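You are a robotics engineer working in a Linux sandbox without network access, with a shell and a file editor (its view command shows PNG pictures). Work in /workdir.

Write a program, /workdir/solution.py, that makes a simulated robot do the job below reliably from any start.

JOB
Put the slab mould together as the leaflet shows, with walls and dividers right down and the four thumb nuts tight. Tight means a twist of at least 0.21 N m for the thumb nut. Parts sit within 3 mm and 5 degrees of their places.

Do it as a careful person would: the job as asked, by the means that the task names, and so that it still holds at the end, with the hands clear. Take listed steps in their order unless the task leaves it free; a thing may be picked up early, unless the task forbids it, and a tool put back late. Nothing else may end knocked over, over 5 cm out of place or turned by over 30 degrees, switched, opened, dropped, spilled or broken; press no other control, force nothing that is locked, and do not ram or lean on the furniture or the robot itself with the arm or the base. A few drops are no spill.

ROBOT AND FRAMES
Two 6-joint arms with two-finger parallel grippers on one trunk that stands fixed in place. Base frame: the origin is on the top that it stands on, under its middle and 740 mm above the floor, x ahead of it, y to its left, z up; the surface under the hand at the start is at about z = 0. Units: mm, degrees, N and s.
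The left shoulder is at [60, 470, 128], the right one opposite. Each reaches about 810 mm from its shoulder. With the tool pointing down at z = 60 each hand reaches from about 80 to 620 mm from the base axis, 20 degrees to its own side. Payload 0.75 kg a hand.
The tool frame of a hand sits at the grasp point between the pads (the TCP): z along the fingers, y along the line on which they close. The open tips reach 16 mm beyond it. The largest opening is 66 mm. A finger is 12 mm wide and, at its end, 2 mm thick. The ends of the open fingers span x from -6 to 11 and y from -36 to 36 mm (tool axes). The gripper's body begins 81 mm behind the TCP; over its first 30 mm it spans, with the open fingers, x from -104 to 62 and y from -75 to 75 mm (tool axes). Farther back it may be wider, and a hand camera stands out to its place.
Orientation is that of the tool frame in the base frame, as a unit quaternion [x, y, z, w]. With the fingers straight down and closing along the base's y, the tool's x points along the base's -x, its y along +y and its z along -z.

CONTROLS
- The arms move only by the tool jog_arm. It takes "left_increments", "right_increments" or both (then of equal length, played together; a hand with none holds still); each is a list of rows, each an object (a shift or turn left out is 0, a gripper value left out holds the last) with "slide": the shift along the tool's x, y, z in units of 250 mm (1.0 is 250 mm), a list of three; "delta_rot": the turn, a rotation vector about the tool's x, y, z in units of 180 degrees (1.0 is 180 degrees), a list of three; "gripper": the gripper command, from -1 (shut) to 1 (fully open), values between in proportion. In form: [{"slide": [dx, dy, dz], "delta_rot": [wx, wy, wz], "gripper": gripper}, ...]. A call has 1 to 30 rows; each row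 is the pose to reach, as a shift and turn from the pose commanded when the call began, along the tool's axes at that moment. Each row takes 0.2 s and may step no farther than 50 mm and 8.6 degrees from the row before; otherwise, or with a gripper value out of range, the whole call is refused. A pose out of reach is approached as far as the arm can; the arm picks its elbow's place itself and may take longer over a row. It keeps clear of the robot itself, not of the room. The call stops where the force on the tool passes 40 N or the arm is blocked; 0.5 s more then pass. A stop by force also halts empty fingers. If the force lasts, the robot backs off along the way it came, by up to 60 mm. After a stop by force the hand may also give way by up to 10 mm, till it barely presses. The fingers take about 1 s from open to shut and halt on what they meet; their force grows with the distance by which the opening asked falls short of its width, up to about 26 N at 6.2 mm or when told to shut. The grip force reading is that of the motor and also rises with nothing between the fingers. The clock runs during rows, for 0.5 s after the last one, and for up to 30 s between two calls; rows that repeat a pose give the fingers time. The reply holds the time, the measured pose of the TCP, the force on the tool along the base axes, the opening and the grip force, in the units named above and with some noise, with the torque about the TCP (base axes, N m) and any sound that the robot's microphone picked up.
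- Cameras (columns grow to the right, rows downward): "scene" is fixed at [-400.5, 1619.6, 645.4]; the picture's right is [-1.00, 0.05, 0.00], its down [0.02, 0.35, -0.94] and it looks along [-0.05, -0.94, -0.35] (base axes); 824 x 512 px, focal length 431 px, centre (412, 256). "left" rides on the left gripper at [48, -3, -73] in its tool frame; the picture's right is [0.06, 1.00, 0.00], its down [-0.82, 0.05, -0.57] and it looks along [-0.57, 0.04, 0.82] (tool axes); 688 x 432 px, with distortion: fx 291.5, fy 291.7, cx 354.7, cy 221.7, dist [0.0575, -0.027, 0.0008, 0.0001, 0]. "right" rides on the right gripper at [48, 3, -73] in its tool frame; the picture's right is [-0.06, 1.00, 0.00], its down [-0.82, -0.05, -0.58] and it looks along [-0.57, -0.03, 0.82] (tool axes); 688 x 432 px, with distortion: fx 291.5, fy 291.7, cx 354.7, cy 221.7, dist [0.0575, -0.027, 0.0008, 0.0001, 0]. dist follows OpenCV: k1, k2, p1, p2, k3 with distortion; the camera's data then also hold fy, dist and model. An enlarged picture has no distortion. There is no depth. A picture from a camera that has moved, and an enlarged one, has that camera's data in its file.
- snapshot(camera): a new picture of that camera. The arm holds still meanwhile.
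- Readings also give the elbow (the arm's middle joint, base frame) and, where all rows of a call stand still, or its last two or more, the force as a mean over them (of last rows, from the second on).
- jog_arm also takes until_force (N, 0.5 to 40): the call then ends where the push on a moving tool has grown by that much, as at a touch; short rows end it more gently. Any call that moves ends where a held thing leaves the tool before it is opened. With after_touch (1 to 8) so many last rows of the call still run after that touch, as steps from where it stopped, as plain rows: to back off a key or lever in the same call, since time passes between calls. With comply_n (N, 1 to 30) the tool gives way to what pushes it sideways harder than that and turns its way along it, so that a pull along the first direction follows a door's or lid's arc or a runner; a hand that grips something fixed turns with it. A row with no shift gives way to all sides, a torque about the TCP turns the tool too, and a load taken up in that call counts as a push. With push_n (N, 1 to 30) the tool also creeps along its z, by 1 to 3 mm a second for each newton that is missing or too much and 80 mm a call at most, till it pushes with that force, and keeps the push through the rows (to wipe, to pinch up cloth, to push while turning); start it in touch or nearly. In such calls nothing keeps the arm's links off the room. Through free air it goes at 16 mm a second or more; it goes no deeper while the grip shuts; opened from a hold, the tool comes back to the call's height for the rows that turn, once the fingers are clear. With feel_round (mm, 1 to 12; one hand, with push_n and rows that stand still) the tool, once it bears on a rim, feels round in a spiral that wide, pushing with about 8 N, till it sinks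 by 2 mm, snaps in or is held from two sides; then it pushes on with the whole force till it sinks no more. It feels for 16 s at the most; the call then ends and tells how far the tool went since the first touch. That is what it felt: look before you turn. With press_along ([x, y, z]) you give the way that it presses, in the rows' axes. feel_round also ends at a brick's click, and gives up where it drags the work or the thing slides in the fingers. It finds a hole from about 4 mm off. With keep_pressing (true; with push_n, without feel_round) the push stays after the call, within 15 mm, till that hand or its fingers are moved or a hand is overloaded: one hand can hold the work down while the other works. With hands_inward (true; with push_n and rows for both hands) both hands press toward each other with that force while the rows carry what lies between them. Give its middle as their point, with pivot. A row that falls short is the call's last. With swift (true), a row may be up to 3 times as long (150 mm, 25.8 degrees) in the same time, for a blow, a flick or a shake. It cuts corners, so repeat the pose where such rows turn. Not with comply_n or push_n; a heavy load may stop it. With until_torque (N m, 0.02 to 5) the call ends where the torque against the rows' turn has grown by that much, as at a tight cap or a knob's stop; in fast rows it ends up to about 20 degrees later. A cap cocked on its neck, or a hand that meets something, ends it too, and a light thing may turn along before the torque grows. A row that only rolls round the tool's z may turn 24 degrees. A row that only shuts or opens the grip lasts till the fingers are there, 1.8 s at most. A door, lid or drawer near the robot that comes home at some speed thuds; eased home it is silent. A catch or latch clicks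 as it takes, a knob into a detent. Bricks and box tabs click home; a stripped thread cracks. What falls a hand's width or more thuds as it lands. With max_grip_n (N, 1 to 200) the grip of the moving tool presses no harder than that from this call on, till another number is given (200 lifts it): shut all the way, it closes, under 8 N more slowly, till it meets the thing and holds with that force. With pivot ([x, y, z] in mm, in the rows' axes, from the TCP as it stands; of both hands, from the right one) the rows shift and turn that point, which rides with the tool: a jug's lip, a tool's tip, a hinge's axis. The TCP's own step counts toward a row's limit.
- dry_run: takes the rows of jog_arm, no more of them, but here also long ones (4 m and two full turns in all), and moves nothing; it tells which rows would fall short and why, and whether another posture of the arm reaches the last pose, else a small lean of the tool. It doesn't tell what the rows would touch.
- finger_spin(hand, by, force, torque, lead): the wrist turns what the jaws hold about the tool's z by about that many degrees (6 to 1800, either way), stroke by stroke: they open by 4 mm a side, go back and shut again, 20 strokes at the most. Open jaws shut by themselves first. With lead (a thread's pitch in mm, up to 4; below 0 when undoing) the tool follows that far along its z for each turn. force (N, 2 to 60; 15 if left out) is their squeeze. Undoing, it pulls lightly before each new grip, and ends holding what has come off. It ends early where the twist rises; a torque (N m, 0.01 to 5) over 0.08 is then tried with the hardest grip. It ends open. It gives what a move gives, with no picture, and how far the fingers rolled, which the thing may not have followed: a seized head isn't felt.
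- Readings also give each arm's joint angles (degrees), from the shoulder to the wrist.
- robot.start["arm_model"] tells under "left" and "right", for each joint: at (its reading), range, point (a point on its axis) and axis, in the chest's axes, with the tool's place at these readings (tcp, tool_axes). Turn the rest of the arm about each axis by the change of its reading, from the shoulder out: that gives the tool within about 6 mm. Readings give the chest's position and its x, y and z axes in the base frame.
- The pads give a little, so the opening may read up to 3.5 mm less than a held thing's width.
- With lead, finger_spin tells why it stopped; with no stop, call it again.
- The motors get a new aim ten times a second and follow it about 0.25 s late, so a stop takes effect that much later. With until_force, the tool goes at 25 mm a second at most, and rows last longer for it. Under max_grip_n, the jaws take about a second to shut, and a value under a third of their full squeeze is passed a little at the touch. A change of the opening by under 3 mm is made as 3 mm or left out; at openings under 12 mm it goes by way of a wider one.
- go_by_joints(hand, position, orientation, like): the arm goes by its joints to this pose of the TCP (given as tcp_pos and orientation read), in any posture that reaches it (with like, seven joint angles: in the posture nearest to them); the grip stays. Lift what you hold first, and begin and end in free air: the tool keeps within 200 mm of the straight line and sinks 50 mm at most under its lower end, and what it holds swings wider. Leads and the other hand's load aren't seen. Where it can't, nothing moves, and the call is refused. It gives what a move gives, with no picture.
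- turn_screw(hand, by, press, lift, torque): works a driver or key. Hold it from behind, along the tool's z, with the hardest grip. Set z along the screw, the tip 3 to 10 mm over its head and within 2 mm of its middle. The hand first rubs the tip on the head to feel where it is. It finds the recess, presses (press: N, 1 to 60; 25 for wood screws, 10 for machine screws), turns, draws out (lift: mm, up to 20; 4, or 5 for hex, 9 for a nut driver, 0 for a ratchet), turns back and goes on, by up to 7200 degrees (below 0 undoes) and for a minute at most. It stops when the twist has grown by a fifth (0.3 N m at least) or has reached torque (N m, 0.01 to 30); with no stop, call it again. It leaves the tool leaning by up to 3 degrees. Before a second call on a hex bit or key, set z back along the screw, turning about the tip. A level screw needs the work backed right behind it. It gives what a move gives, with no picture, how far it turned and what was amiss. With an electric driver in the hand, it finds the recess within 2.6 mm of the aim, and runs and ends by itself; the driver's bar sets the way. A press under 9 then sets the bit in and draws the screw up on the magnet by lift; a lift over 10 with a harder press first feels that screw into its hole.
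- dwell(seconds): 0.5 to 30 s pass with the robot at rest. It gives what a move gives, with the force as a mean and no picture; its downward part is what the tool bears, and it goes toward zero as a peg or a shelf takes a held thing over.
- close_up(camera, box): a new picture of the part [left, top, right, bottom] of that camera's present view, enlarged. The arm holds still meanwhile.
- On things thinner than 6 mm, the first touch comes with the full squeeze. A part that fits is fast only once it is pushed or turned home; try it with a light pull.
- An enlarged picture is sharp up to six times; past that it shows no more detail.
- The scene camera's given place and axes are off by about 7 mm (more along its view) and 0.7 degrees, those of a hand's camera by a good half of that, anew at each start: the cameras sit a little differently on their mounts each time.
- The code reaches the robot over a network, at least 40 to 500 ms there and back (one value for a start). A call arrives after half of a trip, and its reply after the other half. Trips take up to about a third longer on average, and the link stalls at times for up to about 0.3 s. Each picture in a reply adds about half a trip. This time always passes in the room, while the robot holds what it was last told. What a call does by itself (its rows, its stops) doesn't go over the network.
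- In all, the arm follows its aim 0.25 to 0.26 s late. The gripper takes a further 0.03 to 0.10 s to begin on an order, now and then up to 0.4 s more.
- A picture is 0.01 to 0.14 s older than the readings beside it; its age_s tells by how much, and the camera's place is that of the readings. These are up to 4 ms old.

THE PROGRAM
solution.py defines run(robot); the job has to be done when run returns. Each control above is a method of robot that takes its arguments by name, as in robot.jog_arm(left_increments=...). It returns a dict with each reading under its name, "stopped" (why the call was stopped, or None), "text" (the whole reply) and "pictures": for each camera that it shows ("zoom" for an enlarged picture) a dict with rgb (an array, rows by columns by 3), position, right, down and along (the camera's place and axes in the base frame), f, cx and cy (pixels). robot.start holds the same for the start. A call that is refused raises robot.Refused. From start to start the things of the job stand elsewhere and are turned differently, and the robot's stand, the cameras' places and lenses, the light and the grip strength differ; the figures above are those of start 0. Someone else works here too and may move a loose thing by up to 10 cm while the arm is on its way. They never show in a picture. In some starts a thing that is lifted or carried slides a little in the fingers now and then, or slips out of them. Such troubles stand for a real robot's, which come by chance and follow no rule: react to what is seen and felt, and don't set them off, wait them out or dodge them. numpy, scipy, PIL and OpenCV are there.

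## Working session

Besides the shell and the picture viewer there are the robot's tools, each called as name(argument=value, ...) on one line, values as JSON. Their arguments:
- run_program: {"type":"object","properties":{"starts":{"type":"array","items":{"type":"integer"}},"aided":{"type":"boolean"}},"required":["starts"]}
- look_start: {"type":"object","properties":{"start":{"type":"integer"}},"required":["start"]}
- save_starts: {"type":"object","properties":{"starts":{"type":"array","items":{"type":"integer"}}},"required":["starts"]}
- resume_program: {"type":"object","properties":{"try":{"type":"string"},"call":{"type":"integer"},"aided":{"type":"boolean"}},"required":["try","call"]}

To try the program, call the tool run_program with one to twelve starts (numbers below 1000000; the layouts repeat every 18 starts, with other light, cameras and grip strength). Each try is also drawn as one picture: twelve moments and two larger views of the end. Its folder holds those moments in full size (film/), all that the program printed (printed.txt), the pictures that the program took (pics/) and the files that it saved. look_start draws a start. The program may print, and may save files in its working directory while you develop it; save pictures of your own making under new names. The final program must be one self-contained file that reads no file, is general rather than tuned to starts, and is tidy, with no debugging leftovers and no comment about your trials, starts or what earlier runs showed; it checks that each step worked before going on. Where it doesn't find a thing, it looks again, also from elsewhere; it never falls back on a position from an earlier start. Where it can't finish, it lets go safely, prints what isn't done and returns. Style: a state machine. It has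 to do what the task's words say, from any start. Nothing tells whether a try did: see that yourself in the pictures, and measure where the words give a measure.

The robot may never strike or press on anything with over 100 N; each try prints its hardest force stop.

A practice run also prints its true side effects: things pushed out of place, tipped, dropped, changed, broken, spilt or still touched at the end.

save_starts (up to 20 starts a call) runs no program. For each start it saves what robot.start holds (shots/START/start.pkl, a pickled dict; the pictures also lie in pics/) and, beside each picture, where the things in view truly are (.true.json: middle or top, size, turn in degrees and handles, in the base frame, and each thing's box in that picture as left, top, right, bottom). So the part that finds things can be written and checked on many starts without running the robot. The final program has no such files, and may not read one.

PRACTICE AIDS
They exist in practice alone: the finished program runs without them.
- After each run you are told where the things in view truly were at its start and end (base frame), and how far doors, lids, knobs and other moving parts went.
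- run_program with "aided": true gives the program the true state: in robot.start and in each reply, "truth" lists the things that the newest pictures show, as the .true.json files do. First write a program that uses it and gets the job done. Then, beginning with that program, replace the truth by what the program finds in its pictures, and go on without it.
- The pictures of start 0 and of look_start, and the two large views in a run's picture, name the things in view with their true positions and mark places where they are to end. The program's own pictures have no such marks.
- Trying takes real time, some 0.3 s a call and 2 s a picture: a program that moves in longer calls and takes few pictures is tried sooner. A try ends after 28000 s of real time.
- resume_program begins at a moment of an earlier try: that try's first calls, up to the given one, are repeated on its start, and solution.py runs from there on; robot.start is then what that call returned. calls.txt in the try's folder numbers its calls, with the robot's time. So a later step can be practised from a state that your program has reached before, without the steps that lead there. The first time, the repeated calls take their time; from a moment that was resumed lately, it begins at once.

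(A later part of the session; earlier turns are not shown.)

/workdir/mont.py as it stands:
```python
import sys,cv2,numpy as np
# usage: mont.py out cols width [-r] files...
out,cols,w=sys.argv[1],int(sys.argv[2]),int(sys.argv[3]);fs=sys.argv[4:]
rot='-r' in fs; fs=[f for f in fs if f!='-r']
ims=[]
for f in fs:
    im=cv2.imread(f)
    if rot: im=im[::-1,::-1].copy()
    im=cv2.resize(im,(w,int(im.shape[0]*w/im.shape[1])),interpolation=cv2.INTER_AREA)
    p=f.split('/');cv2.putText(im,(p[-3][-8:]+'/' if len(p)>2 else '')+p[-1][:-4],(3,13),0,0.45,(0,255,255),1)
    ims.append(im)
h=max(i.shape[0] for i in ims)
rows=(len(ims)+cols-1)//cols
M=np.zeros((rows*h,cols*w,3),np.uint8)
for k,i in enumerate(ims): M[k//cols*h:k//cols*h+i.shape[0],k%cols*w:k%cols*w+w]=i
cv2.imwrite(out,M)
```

run_program(starts=[5000,6002,6011,7004,8007], aided=true)

```text
start 5000: the program ran to its end; ended at 656 s after 312 calls; force stops 0; side effects: none; picture: runs/030_start5000/film.png
truly, at the start (base frame, mm): mould base middle [221.0, 13.0, 41.0], turned -16.0 degrees; side wall middle [274.0, 335.0, 37.0], turned -177.0 degrees; end wall middle [277.0, 284.0, 37.0], turned -177.0 degrees; long divider middle [280.0, 240.0, 43.0], turned -177.0 degrees; short divider middle [282.0, 201.0, 43.0], turned -177.0 degrees; side wall middle [282.0, -294.0, 37.0], turned 3.0 degrees; end wall middle [280.0, -243.0, 37.0], turned 3.0 degrees; long divider middle [278.0, -199.0, 43.0], turned 3.0 degrees; short divider middle [276.0, -159.0, 43.0], turned 3.0 degrees; thumb nut middle [230.0, 378.0, 21.0], turned 20.0 degrees; thumb nut middle [168.0, -388.0, 9.0], turned -142.0 degrees; thumb nut middle [305.0, 391.0, 21.0], turned 93.0 degrees; thumb nut middle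 [356.0, -359.0, 13.0], turned 27.0 degrees; slab mould leaflet middle [519.0, -8.0, 133.0], turned -94.0 degrees; plate stand middle [280.0, -250.0, 13.0], turned -87.0 degrees; plate stand middle [277.0, 291.0, 13.0], turned -87.0 degrees
truly, at the end (base frame, mm): mould base middle [247.0, 21.0, 41.0], turned -6.0 degrees; side wall middle [255.0, 96.0, 45.0], turned 174.0 degrees; end wall middle [351.0, 11.0, 45.0], turned 84.0 degrees; long divider middle [280.0, 241.0, 43.0], turned -177.0 degrees; short divider middle [282.0, 201.0, 43.0], turned -177.0 degrees; side wall middle [240.0, -54.0, 45.0], turned 174.0 degrees; end wall middle [145.0, 32.0, 45.0], turned -96.0 degrees; long divider middle [278.0, -200.0, 43.0], turned 3.0 degrees; short divider middle [276.0, -160.0, 43.0], turned 3.0 degrees; thumb nut middle [230.0, 375.0, 21.0], turned 19.0 degrees; thumb nut middle [168.0, -388.0, 9.0], turned -142.0 degrees; thumb nut middle [311.0, 389.0, 21.0], turned 97.0 degrees; thumb nut middle [356.0, -359.0, 13.0], turned 27.0 degrees; plate stand middle [277.0, 292.0, 13.0], turned -87.0 degrees; plate stand middle [280.0, -251.0, 13.0], turned -87.0 degrees; face cloth middle [261.0, -557.0, 20.0], its own corners [[281.0, -484.0, 5.0], [205.0, -546.0, 3.0], [239.0, -701.0, 3.0], [358.0, -496.0, 5.0]], 35% lying open
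Not done: 2 x long divider, 2 x short divider, 4 x thumb nut

start 6002: the program ran to its end; ended at 763 s after 402 calls; force stops 0; side effects: none; picture: runs/030_start6002/film.png
truly, at the start (base frame, mm): mould base middle [276.0, 23.0, 41.0], turned -163.0 degrees; side wall middle [317.0, 344.0, 37.0], turned 167.0 degrees; end wall middle [306.0, 294.0, 37.0], turned 167.0 degrees; long divider middle [296.0, 251.0, 43.0], turned 167.0 degrees; short divider middle [288.0, 212.0, 43.0], turned 167.0 degrees; side wall middle [330.0, -312.0, 37.0], turned 0.0 degrees; end wall middle [330.0, -261.0, 37.0], turned 0.0 degrees; long divider middle [330.0, -217.0, 43.0], turned 0.0 degrees; short divider middle [330.0, -177.0, 43.0], turned 0.0 degrees; thumb nut middle [272.0, 415.0, 21.0], turned 78.0 degrees; thumb nut middle [271.0, -358.0, 21.0], turned -145.0 degrees; thumb nut middle [372.0, 378.0, 21.0], turned -45.0 degrees; thumb nut middle [383.0, -373.0, 21.0], turned 92.0 degrees; plate stand middle [330.0, -268.0, 13.0], turned -90.0 degrees; plate stand middle [307.0, 301.0, 13.0], turned -103.0 degrees; slab mould leaflet middle [595.0, -28.0, 133.0], turned -90.0 degrees
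truly, at the end (base frame, mm): mould base middle [260.0, 24.0, 41.0], turned -168.0 degrees; side wall middle [245.0, 98.0, 45.0], turned -168.0 degrees; end wall middle [362.0, 45.0, 45.0], turned -78.0 degrees; long divider middle [257.0, 47.0, 51.0], turned 12.0 degrees; short divider middle [287.0, 216.0, 43.0], turned 167.0 degrees; side wall middle [277.0, -51.0, 45.0], turned 12.0 degrees; end wall middle [160.0, 3.0, 45.0], turned -78.0 degrees; long divider middle [266.0, 2.0, 51.0], turned -168.0 degrees; short divider middle [330.0, -160.0, 43.0], turned 0.0 degrees; thumb nut middle [285.0, 407.0, 21.0], turned 76.0 degrees; thumb nut middle [271.0, -344.0, 21.0], turned -145.0 degrees; thumb nut middle [372.0, 379.0, 21.0], turned -45.0 degrees; thumb nut middle [383.0, -359.0, 21.0], turned 92.0 degrees; plate stand middle [308.0, 301.0, 13.0], turned -103.0 degrees; plate stand middle [330.0, -254.0, 13.0], turned -90.0 degrees; face cloth middle [311.0, -557.0, 20.0], its own corners [[330.0, -484.0, 5.0], [255.0, -546.0, 3.0], [289.0, -701.0, 3.0], [407.0, -496.0, 5.0]], 35% lying open
Not done: 2 x short divider, 4 x thumb nut

start 6011: the program ran to its end; ended at 1507 s after 819 calls; force stops 0; side effects: none; picture: runs/030_start6011/film.png
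truly, at the start (base frame, mm): mould base middle [277.0, 62.0, 41.0], turned 157.0 degrees; side wall middle [300.0, 409.0, 37.0], turned 179.0 degrees; end wall middle [299.0, 358.0, 37.0], turned 179.0 degrees; long divider middle [298.0, 314.0, 43.0], turned 179.0 degrees; short divider middle [297.0, 274.0, 43.0], turned 179.0 degrees; side wall middle [330.0, -262.0, 37.0], turned 0.0 degrees; end wall middle [330.0, -211.0, 37.0], turned 0.0 degrees; long divider middle [330.0, -167.0, 43.0], turned 0.0 degrees; short divider middle [330.0, -127.0, 43.0], turned 0.0 degrees; thumb nut middle [296.0, 464.0, 21.0], turned -114.0 degrees; thumb nut middle [293.0, -303.0, 21.0], turned -46.0 degrees; thumb nut middle [349.0, 493.0, 13.0], turned -13.0 degrees; thumb nut middle [402.0, -302.0, 11.0], turned 80.0 degrees; plate stand middle [330.0, -218.0, 13.0], turned -90.0 degrees; plate stand middle [299.0, 365.0, 13.0], turned -91.0 degrees; slab mould leaflet middle [574.0, 17.0, 133.0], turned -93.0 degrees
truly, at the end (base frame, mm): mould base middle [270.0, 49.0, 41.0], turned 162.0 degrees; side wall middle [293.0, 121.0, 45.0], turned 162.0 degrees; end wall middle [368.0, 15.0, 45.0], turned -108.0 degrees; long divider middle [312.0, 305.0, 28.0], turned 179.0 degrees; short divider middle [305.0, 256.0, 43.0], turned 179.0 degrees; side wall middle [245.0, -23.0, 45.0], turned -18.0 degrees; end wall middle [171.0, 82.0, 45.0], turned -108.0 degrees; long divider middle [327.0, -170.0, 43.0], turned -1.0 degrees; short divider middle [328.0, -130.0, 43.0], turned -1.0 degrees; thumb nut middle [305.0, 447.0, 21.0], turned -115.0 degrees; thumb nut middle [289.0, -303.0, 21.0], turned -47.0 degrees; thumb nut middle [349.0, 493.0, 13.0], turned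 -13.0 degrees; thumb nut middle [399.0, -300.0, 11.0], turned 81.0 degrees; plate stand middle [308.0, 348.0, 13.0], turned -91.0 degrees; face cloth middle [311.0, -507.0, 20.0], its own corners [[330.0, -434.0, 5.0], [255.0, -496.0, 3.0], [289.0, -651.0, 3.0], [407.0, -446.0, 5.0]], 35% lying open; plate stand middle [326.0, -218.0, 13.0], turned -91.0 degrees
Not done: 2 x long divider, 2 x short divider, 4 x thumb nut

start 7004: the program ran to its end; ended at 787 s after 401 calls; force stops 1, the hardest at 41 N; side effects: none; picture: runs/030_start7004/film.png
truly, at the start (base frame, mm): mould base middle [248.0, -26.0, 41.0], turned -173.0 degrees; side wall middle [278.0, 330.0, 37.0], turned 169.0 degrees; end wall middle [269.0, 280.0, 37.0], turned 169.0 degrees; long divider middle [260.0, 237.0, 43.0], turned 169.0 degrees; short divider middle [253.0, 198.0, 43.0], turned 169.0 degrees; side wall middle [283.0, -325.0, 37.0], turned 0.0 degrees; end wall middle [283.0, -274.0, 37.0], turned 0.0 degrees; long divider middle [283.0, -230.0, 43.0], turned 0.0 degrees; short divider middle [283.0, -190.0, 43.0], turned 0.0 degrees; thumb nut middle [245.0, 405.0, 21.0], turned 45.0 degrees; thumb nut middle [322.0, 377.0, 21.0], turned 79.0 degrees; thumb nut middle [330.0, -378.0, 21.0], turned 67.0 degrees; plate stand middle [270.0, 287.0, 13.0], turned -101.0 degrees; plate stand middle [283.0, -281.0, 13.0], turned -90.0 degrees; slab mould leaflet middle [542.0, -31.0, 133.0], turned -89.0 degrees
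truly, at the end (base frame, mm): mould base middle [248.0, -26.0, 41.0], turned -173.0 degrees; side wall middle [239.0, 49.0, 45.0], turned -173.0 degrees; end wall middle [146.0, -40.0, 45.0], turned -82.0 degrees; long divider middle [246.0, -3.0, 51.0], turned 7.0 degrees; short divider middle [253.0, 200.0, 43.0], turned 169.0 degrees; side wall middle [259.0, -102.0, 45.0], turned 7.0 degrees; end wall middle [352.0, -13.0, 45.0], turned 98.0 degrees; long divider middle [259.0, -117.0, 73.0], turned 69.0 degrees; short divider middle [283.0, -193.0, 43.0], turned 0.0 degrees; thumb nut middle [245.0, 405.0, 21.0], turned 45.0 degrees; thumb nut middle [249.0, -379.0, 21.0], turned 90.0 degrees; thumb nut middle [322.0, 377.0, 21.0], turned 79.0 degrees; thumb nut middle [330.0, -378.0, 21.0], turned 67.0 degrees; plate stand middle [283.0, -281.0, 13.0], turned -90.0 degrees; plate stand middle [270.0, 287.0, 13.0], turned -101.0 degrees; face cloth middle [261.0, -557.0, 20.0], its own corners [[281.0, -484.0, 5.0], [205.0, -546.0, 3.0], [239.0, -701.0, 3.0], [358.0, -496.0, 5.0]], 35% lying open
Not done: 1 x long divider, 2 x short divider, 4 x thumb nut

start 8007: the program ran to its end; ended at 809 s after 462 calls; force stops 0; side effects: none; picture: runs/030_start8007/film.png
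truly, at the start (base frame, mm): mould base middle [254.0, 18.0, 41.0], turned -100.0 degrees; side wall middle [335.0, 357.0, 37.0], turned 179.0 degrees; end wall middle [334.0, 306.0, 37.0], turned 179.0 degrees; long divider middle [333.0, 262.0, 43.0], turned 179.0 degrees; short divider middle [332.0, 222.0, 43.0], turned 179.0 degrees; side wall middle [330.0, -312.0, 37.0], turned 0.0 degrees; end wall middle [330.0, -261.0, 37.0], turned 0.0 degrees; long divider middle [330.0, -217.0, 43.0], turned 0.0 degrees; short divider middle [330.0, -177.0, 43.0], turned 0.0 degrees; thumb nut middle [294.0, 438.0, 14.0], turned 20.0 degrees; thumb nut middle [370.0, 410.0, 21.0], turned 89.0 degrees; thumb nut middle [403.0, -403.0, 14.0], turned -99.0 degrees; plate stand middle [330.0, -268.0, 13.0], turned -90.0 degrees; slab mould leaflet middle [575.0, 70.0, 133.0], turned -92.0 degrees; plate stand middle [334.0, 313.0, 13.0], turned -91.0 degrees
truly, at the end (base frame, mm): mould base middle [254.0, 18.0, 41.0], turned -100.0 degrees; side wall middle [329.0, 5.0, 45.0], turned 80.0 degrees; end wall middle [272.0, 120.0, 45.0], turned 170.0 degrees; long divider middle [277.0, 14.0, 51.0], turned -100.0 degrees; short divider middle [260.0, 51.0, 51.0], turned 169.0 degrees; side wall middle [179.0, 32.0, 45.0], turned -100.0 degrees; end wall middle [236.0, -84.0, 45.0], turned -10.0 degrees; long divider middle [232.0, 23.0, 51.0], turned 80.0 degrees; short divider middle [402.0, -85.0, 12.0], turned 0.0 degrees; thumb nut middle [294.0, 437.0, 13.0], turned 25.0 degrees; thumb nut middle [258.0, -351.0, 11.0], turned -75.0 degrees; thumb nut middle [380.0, 390.0, 21.0], turned 88.0 degrees; thumb nut middle [403.0, -403.0, 14.0], turned -99.0 degrees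; plate stand middle [342.0, 293.0, 13.0], turned -92.0 degrees; plate stand middle [330.0, -269.0, 13.0], turned -90.0 degrees; face cloth middle [311.0, -557.0, 20.0], its own corners [[331.0, -484.0, 5.0], [255.0, -546.0, 3.0], [289.0, -701.0, 3.0], [408.0, -496.0, 5.0]], 35% lying open
Not done: 1 x short divider, 4 x thumb nut
```

```bash
cd /workdir; s=6011; sed -n '/DROP/,$p' runs/030_start$s/log.txt | grep -v -E '^ *[0-9]+ +(obs|steer|leaflet|wiggle|askew|cpu)' | grep -v ' truth' | grep -v -E 'found (short)|== (find|pick)_plate' | sed -E "s/\[.*\]//; s/ call [0-9]+//" | cut -c1-95 | head -110
```

```text
 234 DROP after 178
 235 TROUBLE Slipped('injected') 
 248   found end wall s0.83 385 161 37 tilt 90 | true ('387 164 40', 90)
 248   found long divider s0.93 295 313 43 tilt 1 | true ('298 314 43', 0)
 271  pick 16 direct w32 op52 hand tilt 70 x-44 plate tilt 90
 277   opening 12.0 off 5.0 0.3 2.8 0.3 -1.3 -0.1
 280 == carry left end wall
 305 == insert_plate left end wall
 346 == check_plate left end wall
 353 == choose left end wall
 362  pick 1 direct w12 op32 hand tilt 10 x-2 plate tilt 0
 367   opening 11.2 off -1.6 0.9 -0.4 0.1 0.2 0.1
 370 == carry right end wall
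 376 DROP after 127
 377 TROUBLE Slipped('injected') 
 387   found end wall s0.95 402 -98 25 tilt 89 | true ('403 -98 27', 91)
 387   found long divider s0.89 328 -171 43 tilt 8 | true ('330 -170 43', 8)
 403  pick 27 flat w50 op66 hand tilt 17 x12 plate tilt 89
 408   opening 49.1 off 0.0 0.5 -2.1 -0.1 -0.2 0.1
 408 == rest_plate right end wall
 440   found end wall s0.88 344 -259 31 tilt 90 | true ('345 -259 32', 90)
 440   found long divider s0.84 328 -170 43 tilt 8 | true ('330 -170 43', 8)
 455  pick 18 right w32 op52 hand tilt 52 x-65 plate tilt 90
 463   opening 11.3 off 5.4 4.3 12.0 1.9 1.5 -2.6
 463 == rest_plate right end wall
 485   found end wall s0.94 340 -251 50 tilt 0 | true ('341 -251 51', 0)
 485   found long divider s0.84 326 -170 43 tilt 7 | true ('327 -170 43', 8)
 492  pick 1 direct w12 op32 hand tilt 10 x-2 plate tilt 0
 498   opening 11.2 off 2.3 1.4 -1.2 -0.3 -0.1 -0.1
 500 == carry right end wall
 512 == insert_plate right end wall
 548 == check_plate right end wall
 555 == choose right end wall
 564  pick 0 direct w4 op24 hand tilt 1 x2 plate tilt 1
 569   opening 2.9 off -0.3 -0.4 -0.4 0.1 0.2 0.0
 572 == carry left long divider
 585 == insert_plate left long divider
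 697 TROUBLE Trouble('the long divider does not go in') 
 697 == carry left long divider
 702 == insert_plate left long divider
 784 TROUBLE Trouble('the long divider does not go in') 
 784 == carry left long divider
 791 == insert_plate left long divider
 924 TROUBLE Trouble('the long divider does not go in') 
 924 == put_back left long divider
 966   found long divider s0.87 298 312 44 tilt 0 | true ('300 312 43', 0)
 978  pick 0 direct w4 op24 hand tilt 0 x2 plate tilt 0
 984   opening 2.9 off -0.5 -0.4 -0.6 0.2 0.0 0.0
 986 == carry left long divider
 998 == insert_plate left long divider
1102 TROUBLE Trouble('the long divider does not go in') 
1102 == carry left long divider
1110 == insert_plate left long divider
1212 TROUBLE Trouble('the long divider does not go in') 
1212 == carry left long divider
1221 == insert_plate left long divider
1310 TROUBLE Trouble('the long divider does not go in') 
1310 == put_back left long divider
1333  STOP left stopped in row 8 (left hand): the force on the tool changed by as much as was a
1339  STOP left stopped in row 8 (left hand): the force on the tool changed by as much as was a
1346  STOP left stopped in row 9 (left hand): the force on the tool changed by as much as was a
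1371   found long divider s0.96 305 329 28 tilt 90 | true ('307 329 28', 90)
1383  pick 29 direct w21 op27 hand tilt 52 x-17 plate tilt 90
1387  STOP left stopped in row 6 (left hand): the force on the tool changed by as much as was a
1390   opening 27.0 off 7.4 27.7 26.1 -0.2 -1.7 1.0
1390 TROUBLE Lost('the long divider is not alone between the fingers') 
1406   found long divider s0.82 309 321 28 tilt 91 | true ('311 321 28', 90)
1435  pick 38 direct w21 op27 hand tilt 59 x1 plate tilt 90
1445   opening 27.3 off 0.2 27.3 21.8 -0.2 -0.5 -0.2
1445 TROUBLE Lost('the long divider is not alone between the fingers') 
1462   found long divider s0.85 308 309 29 tilt 90 | true ('311 309 28', 90)
1482  pick 23 direct w21 op27 hand tilt 58 x1 plate tilt 90
1486  STOP left stopped in row 6 (left hand): the force on the tool changed by as much as was a
1489   opening 27.0 off 4.6 30.1 25.8 0.2 -0.2 1.4
1489 TROUBLE Lost('the long divider is not alone between the fingers') 
1489 == give_up left long divider
1491 == finish left long divider
1507 END 4 {'wiggle': 36} cpu 125
```

```bash
cd /workdir/runs/030_start6011 && ls *found* | head -2; ls | grep -E '_(35[0-3]|59[0-9]|60[0-9])_o'; cd /workdir; python3 mont.py v/a.jpg 2 800 $(ls runs/030_start6011/*found* | head -1) $(ls runs/030_start6011/*_o.jpg | grep -E '_(349|35[0-3])_o' | head -2) $(ls runs/030_start6011/*_o.jpg | grep -E '_(60[0-9])_o' | head -1)
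```

```text
029_248_found.jpg
049_387_found.jpg
043_353_o.jpg
044_353_o.jpg
077_592_o.jpg
078_592_o.jpg
079_599_o.jpg
080_599_o.jpg
```

View /workdir/v/a.jpg

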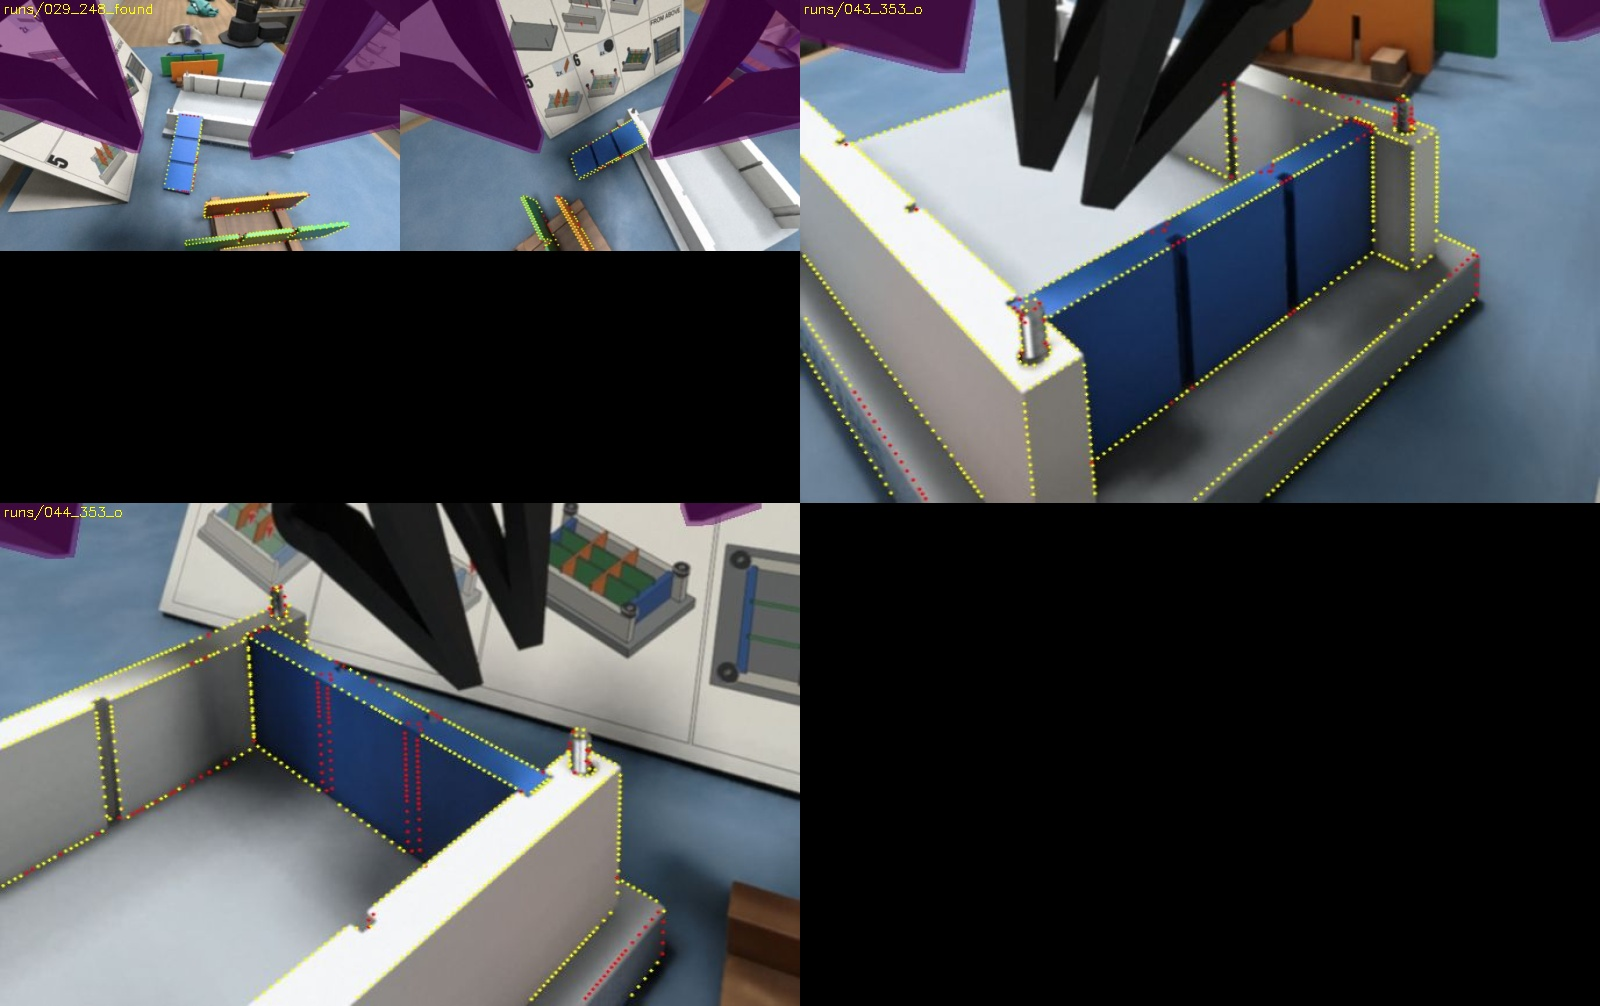

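```bash
cd /workdir; wc -l src/*.py; cat src/ff_stray.py
```

```text
   117 src/a_head.py
   166 src/b_shapes.py
   238 src/c_vision.py
   381 src/d_arm.py
   159 src/e_survey.py
   115 src/f_room.py
    84 src/ff_stray.py
   150 src/g_cell.py
   220 src/h_mould.py
   164 src/hh_pick.py
   165 src/i_place.py
   421 src/j_nuts.py
   270 src/k_job.py
  2650 total


# ---------------------------------------------------------------------------- finding plates that have strayed

def colour_evidence(views, shape, lookalikes):
    """A map for each view: 1 for a plate's colour, -1 for the table or the stand, 0 where the plate may be hidden.

    The lookalikes are known solids of the same colour, each given by its corners.
    """
    warmths = [np.log((view.image[..., 0] + 8) / (view.image[..., 2] + 8)) for view in views]
    table = np.percentile(np.concatenate([warmth[view.blind == 0] for view, warmth in zip(views, warmths)]), 20)
    for view, warmth in zip(views, warmths):
        green = np.interp(greenness(view.image), (0.7, 1.2), (0, 1))
        pale, blue, orange = (np.interp(warmth - table, steps, values) * (1 - green) for steps, values in (
            ((0.13, 0.2, 0.5, 0.7), (0, 1, 1, 0)), ((-0.22, -0.1), (1, 0)), ((1.0, 1.25), (0, 1))))
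        own, ground = (pale, blue, green, orange)[PLATES.index(shape)], 1 - (pale + blue + green + orange)
        evidence = np.float32(own - ground - 0.15 * (1 - ground - own))
        for corners in lookalikes:
            cover = cv2.fillConvexPoly(0 * view.blind, cv2.convexHull(view.project(corners).astype(np.int32)), 1)
            evidence[(cover > 0) & (evidence > 0)] = 0.05
        evidence *= (view.blind == 0) * np.interp(view.image.max(axis=2), (20, 45), (0, 1))
        yield cv2.GaussianBlur(evidence, (0, 0), 1.5)


def colour_cover(views, evidence, shape, places):
    """How much of its own colour a plate covers at each place (x, y, z, roll, swing, yaw)."""
    axes, half = Rotation.from_euler("xyz", places[:, 3:], degrees=True).as_matrix(), shape.size / 2
    total = -200 * np.maximum(abs(axes[:, 2]) @ half - places[:, 2], 0)
    for (view, colours), (axis, count) in itertools.product(zip(views, evidence), enumerate((4, 34, 21))):
        steps = (np.arange(count) + 0.5)[:, None] * (1 / count, 0.618) % 1
        facing = np.sum(unit(view.pose[:3, 3] - places[:, :3]) * axes[..., axis], axis=1)
        middles = places[:, :3] + np.sign(facing)[:, None] * half[axis] * axes[..., axis]
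        points = middles[:, None] + np.insert(2 * steps - 1, axis, 0, 1) * half @ axes.transpose(0, 2, 1)
        pixels = np.float32(view.project(points.reshape(-1, 3)).reshape(len(places), -1, 2))
        area = abs(facing) * shape.size.prod() / shape.size[axis]
        total += area * cv2.remap(colours, pixels, None, cv2.INTER_LINEAR).mean(axis=1)
    return total


def plate_guesses(views, shape, near, lookalikes):
    """Poses near a pose at which a plate covers its colour, from swarms that start upright, leaning and flat."""
    random, evidence, found = np.random.default_rng(0), list(colour_evidence(views, shape, lookalikes)), []
    for roll, yaw in itertools.product((0, 45, -45, 90), (12, 45)):
        best = np.array([[*near[:2, 3], 45, roll, 0, heading(near[:3, 0])]])
        for scale in (1, *np.geomspace(0.4, 0.02, 14)):
            swarm = np.resize(best, (2000 if scale == 1 else 300, 6))
            swarm[len(best):] += random.normal(size=swarm[len(best):].shape) * (50, 50, 25, 20, 15, yaw) * scale
            too_far = np.maximum(norm(swarm[:, :2] - near[:2, 3], axis=1) - 190, 0)
            scores = colour_cover(views, evidence, shape, swarm) - 200 * too_far
            best = swarm[np.argsort(-scores)[:15]]
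        axes = Rotation.from_euler("xyz", best[0, 3:], degrees=True).as_matrix()
        found.append((scores.max(), pose(best[0, :3], axes)))
    return [frame for _, frame in sorted(found, key=first, reverse=True)]


def match_plate(views, plate, guesses, blockers):
    """Fits a plate to the edges from each guess, either way round, and keeps the best; gives its support."""
    matches, shape = [], plate.shape
    turn_over = turned(180 * (Z if shape in WALLS else X))
    for guess, turn in itertools.product(guesses, (np.eye(4), turn_over)):
        plate.pose = guess @ turn
        if shape in WALLS or plate.pose[2, 2] > -0.5:
            for shift, roll, reach in ((6, 12, 20), (2, 4, 8)):
                spread = spread_of(plate.pose, shift, (roll, roll / 4, roll / 4), axes=plate.pose[:3, :3])
                fit = Fit(views, [plate], {plate: spread}, blockers).run(reach)
            matches.append((fit.support(plate, least=40 * len(views)), plate.pose))
    support, plate.pose = max(matches, key=first)
    return support


def find_plates(views, plates, mould, leaflet):
    """Fits each plate to the views, searching ever more widely for the first one; gives their supports."""
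    supports = dict.fromkeys(plates, 0.0)
    variants = [turned(X * roll) for roll in (0, 15, -15, 30, -30)] + [pose(X * along) for along in (25, -25, 50, -50)]
    for effort, plate in itertools.product(range(3), plates):
        if supports[plate] < 0.88:
            guesses = [plate.pose @ variant for variant in (variants if effort == 2 else variants[:1])]
            if effort == 1 and plate is plates[0]:
                alike = (plate.shape, LEAFLET, BASE if plate.shape is SIDE_WALL else None)
                lookalikes = [apply(body.pose @ place, shape.rows[::9, :3]) for body in (mould, leaflet)
                              for shape, place in body.parts if shape in alike]
                guesses += plate_guesses(views, plate.shape, plate.pose, lookalikes)
            supports[plate] = match_plate(views, plate, guesses, [mould, *(p for p in plates if p is not plate)])
    return supports
```

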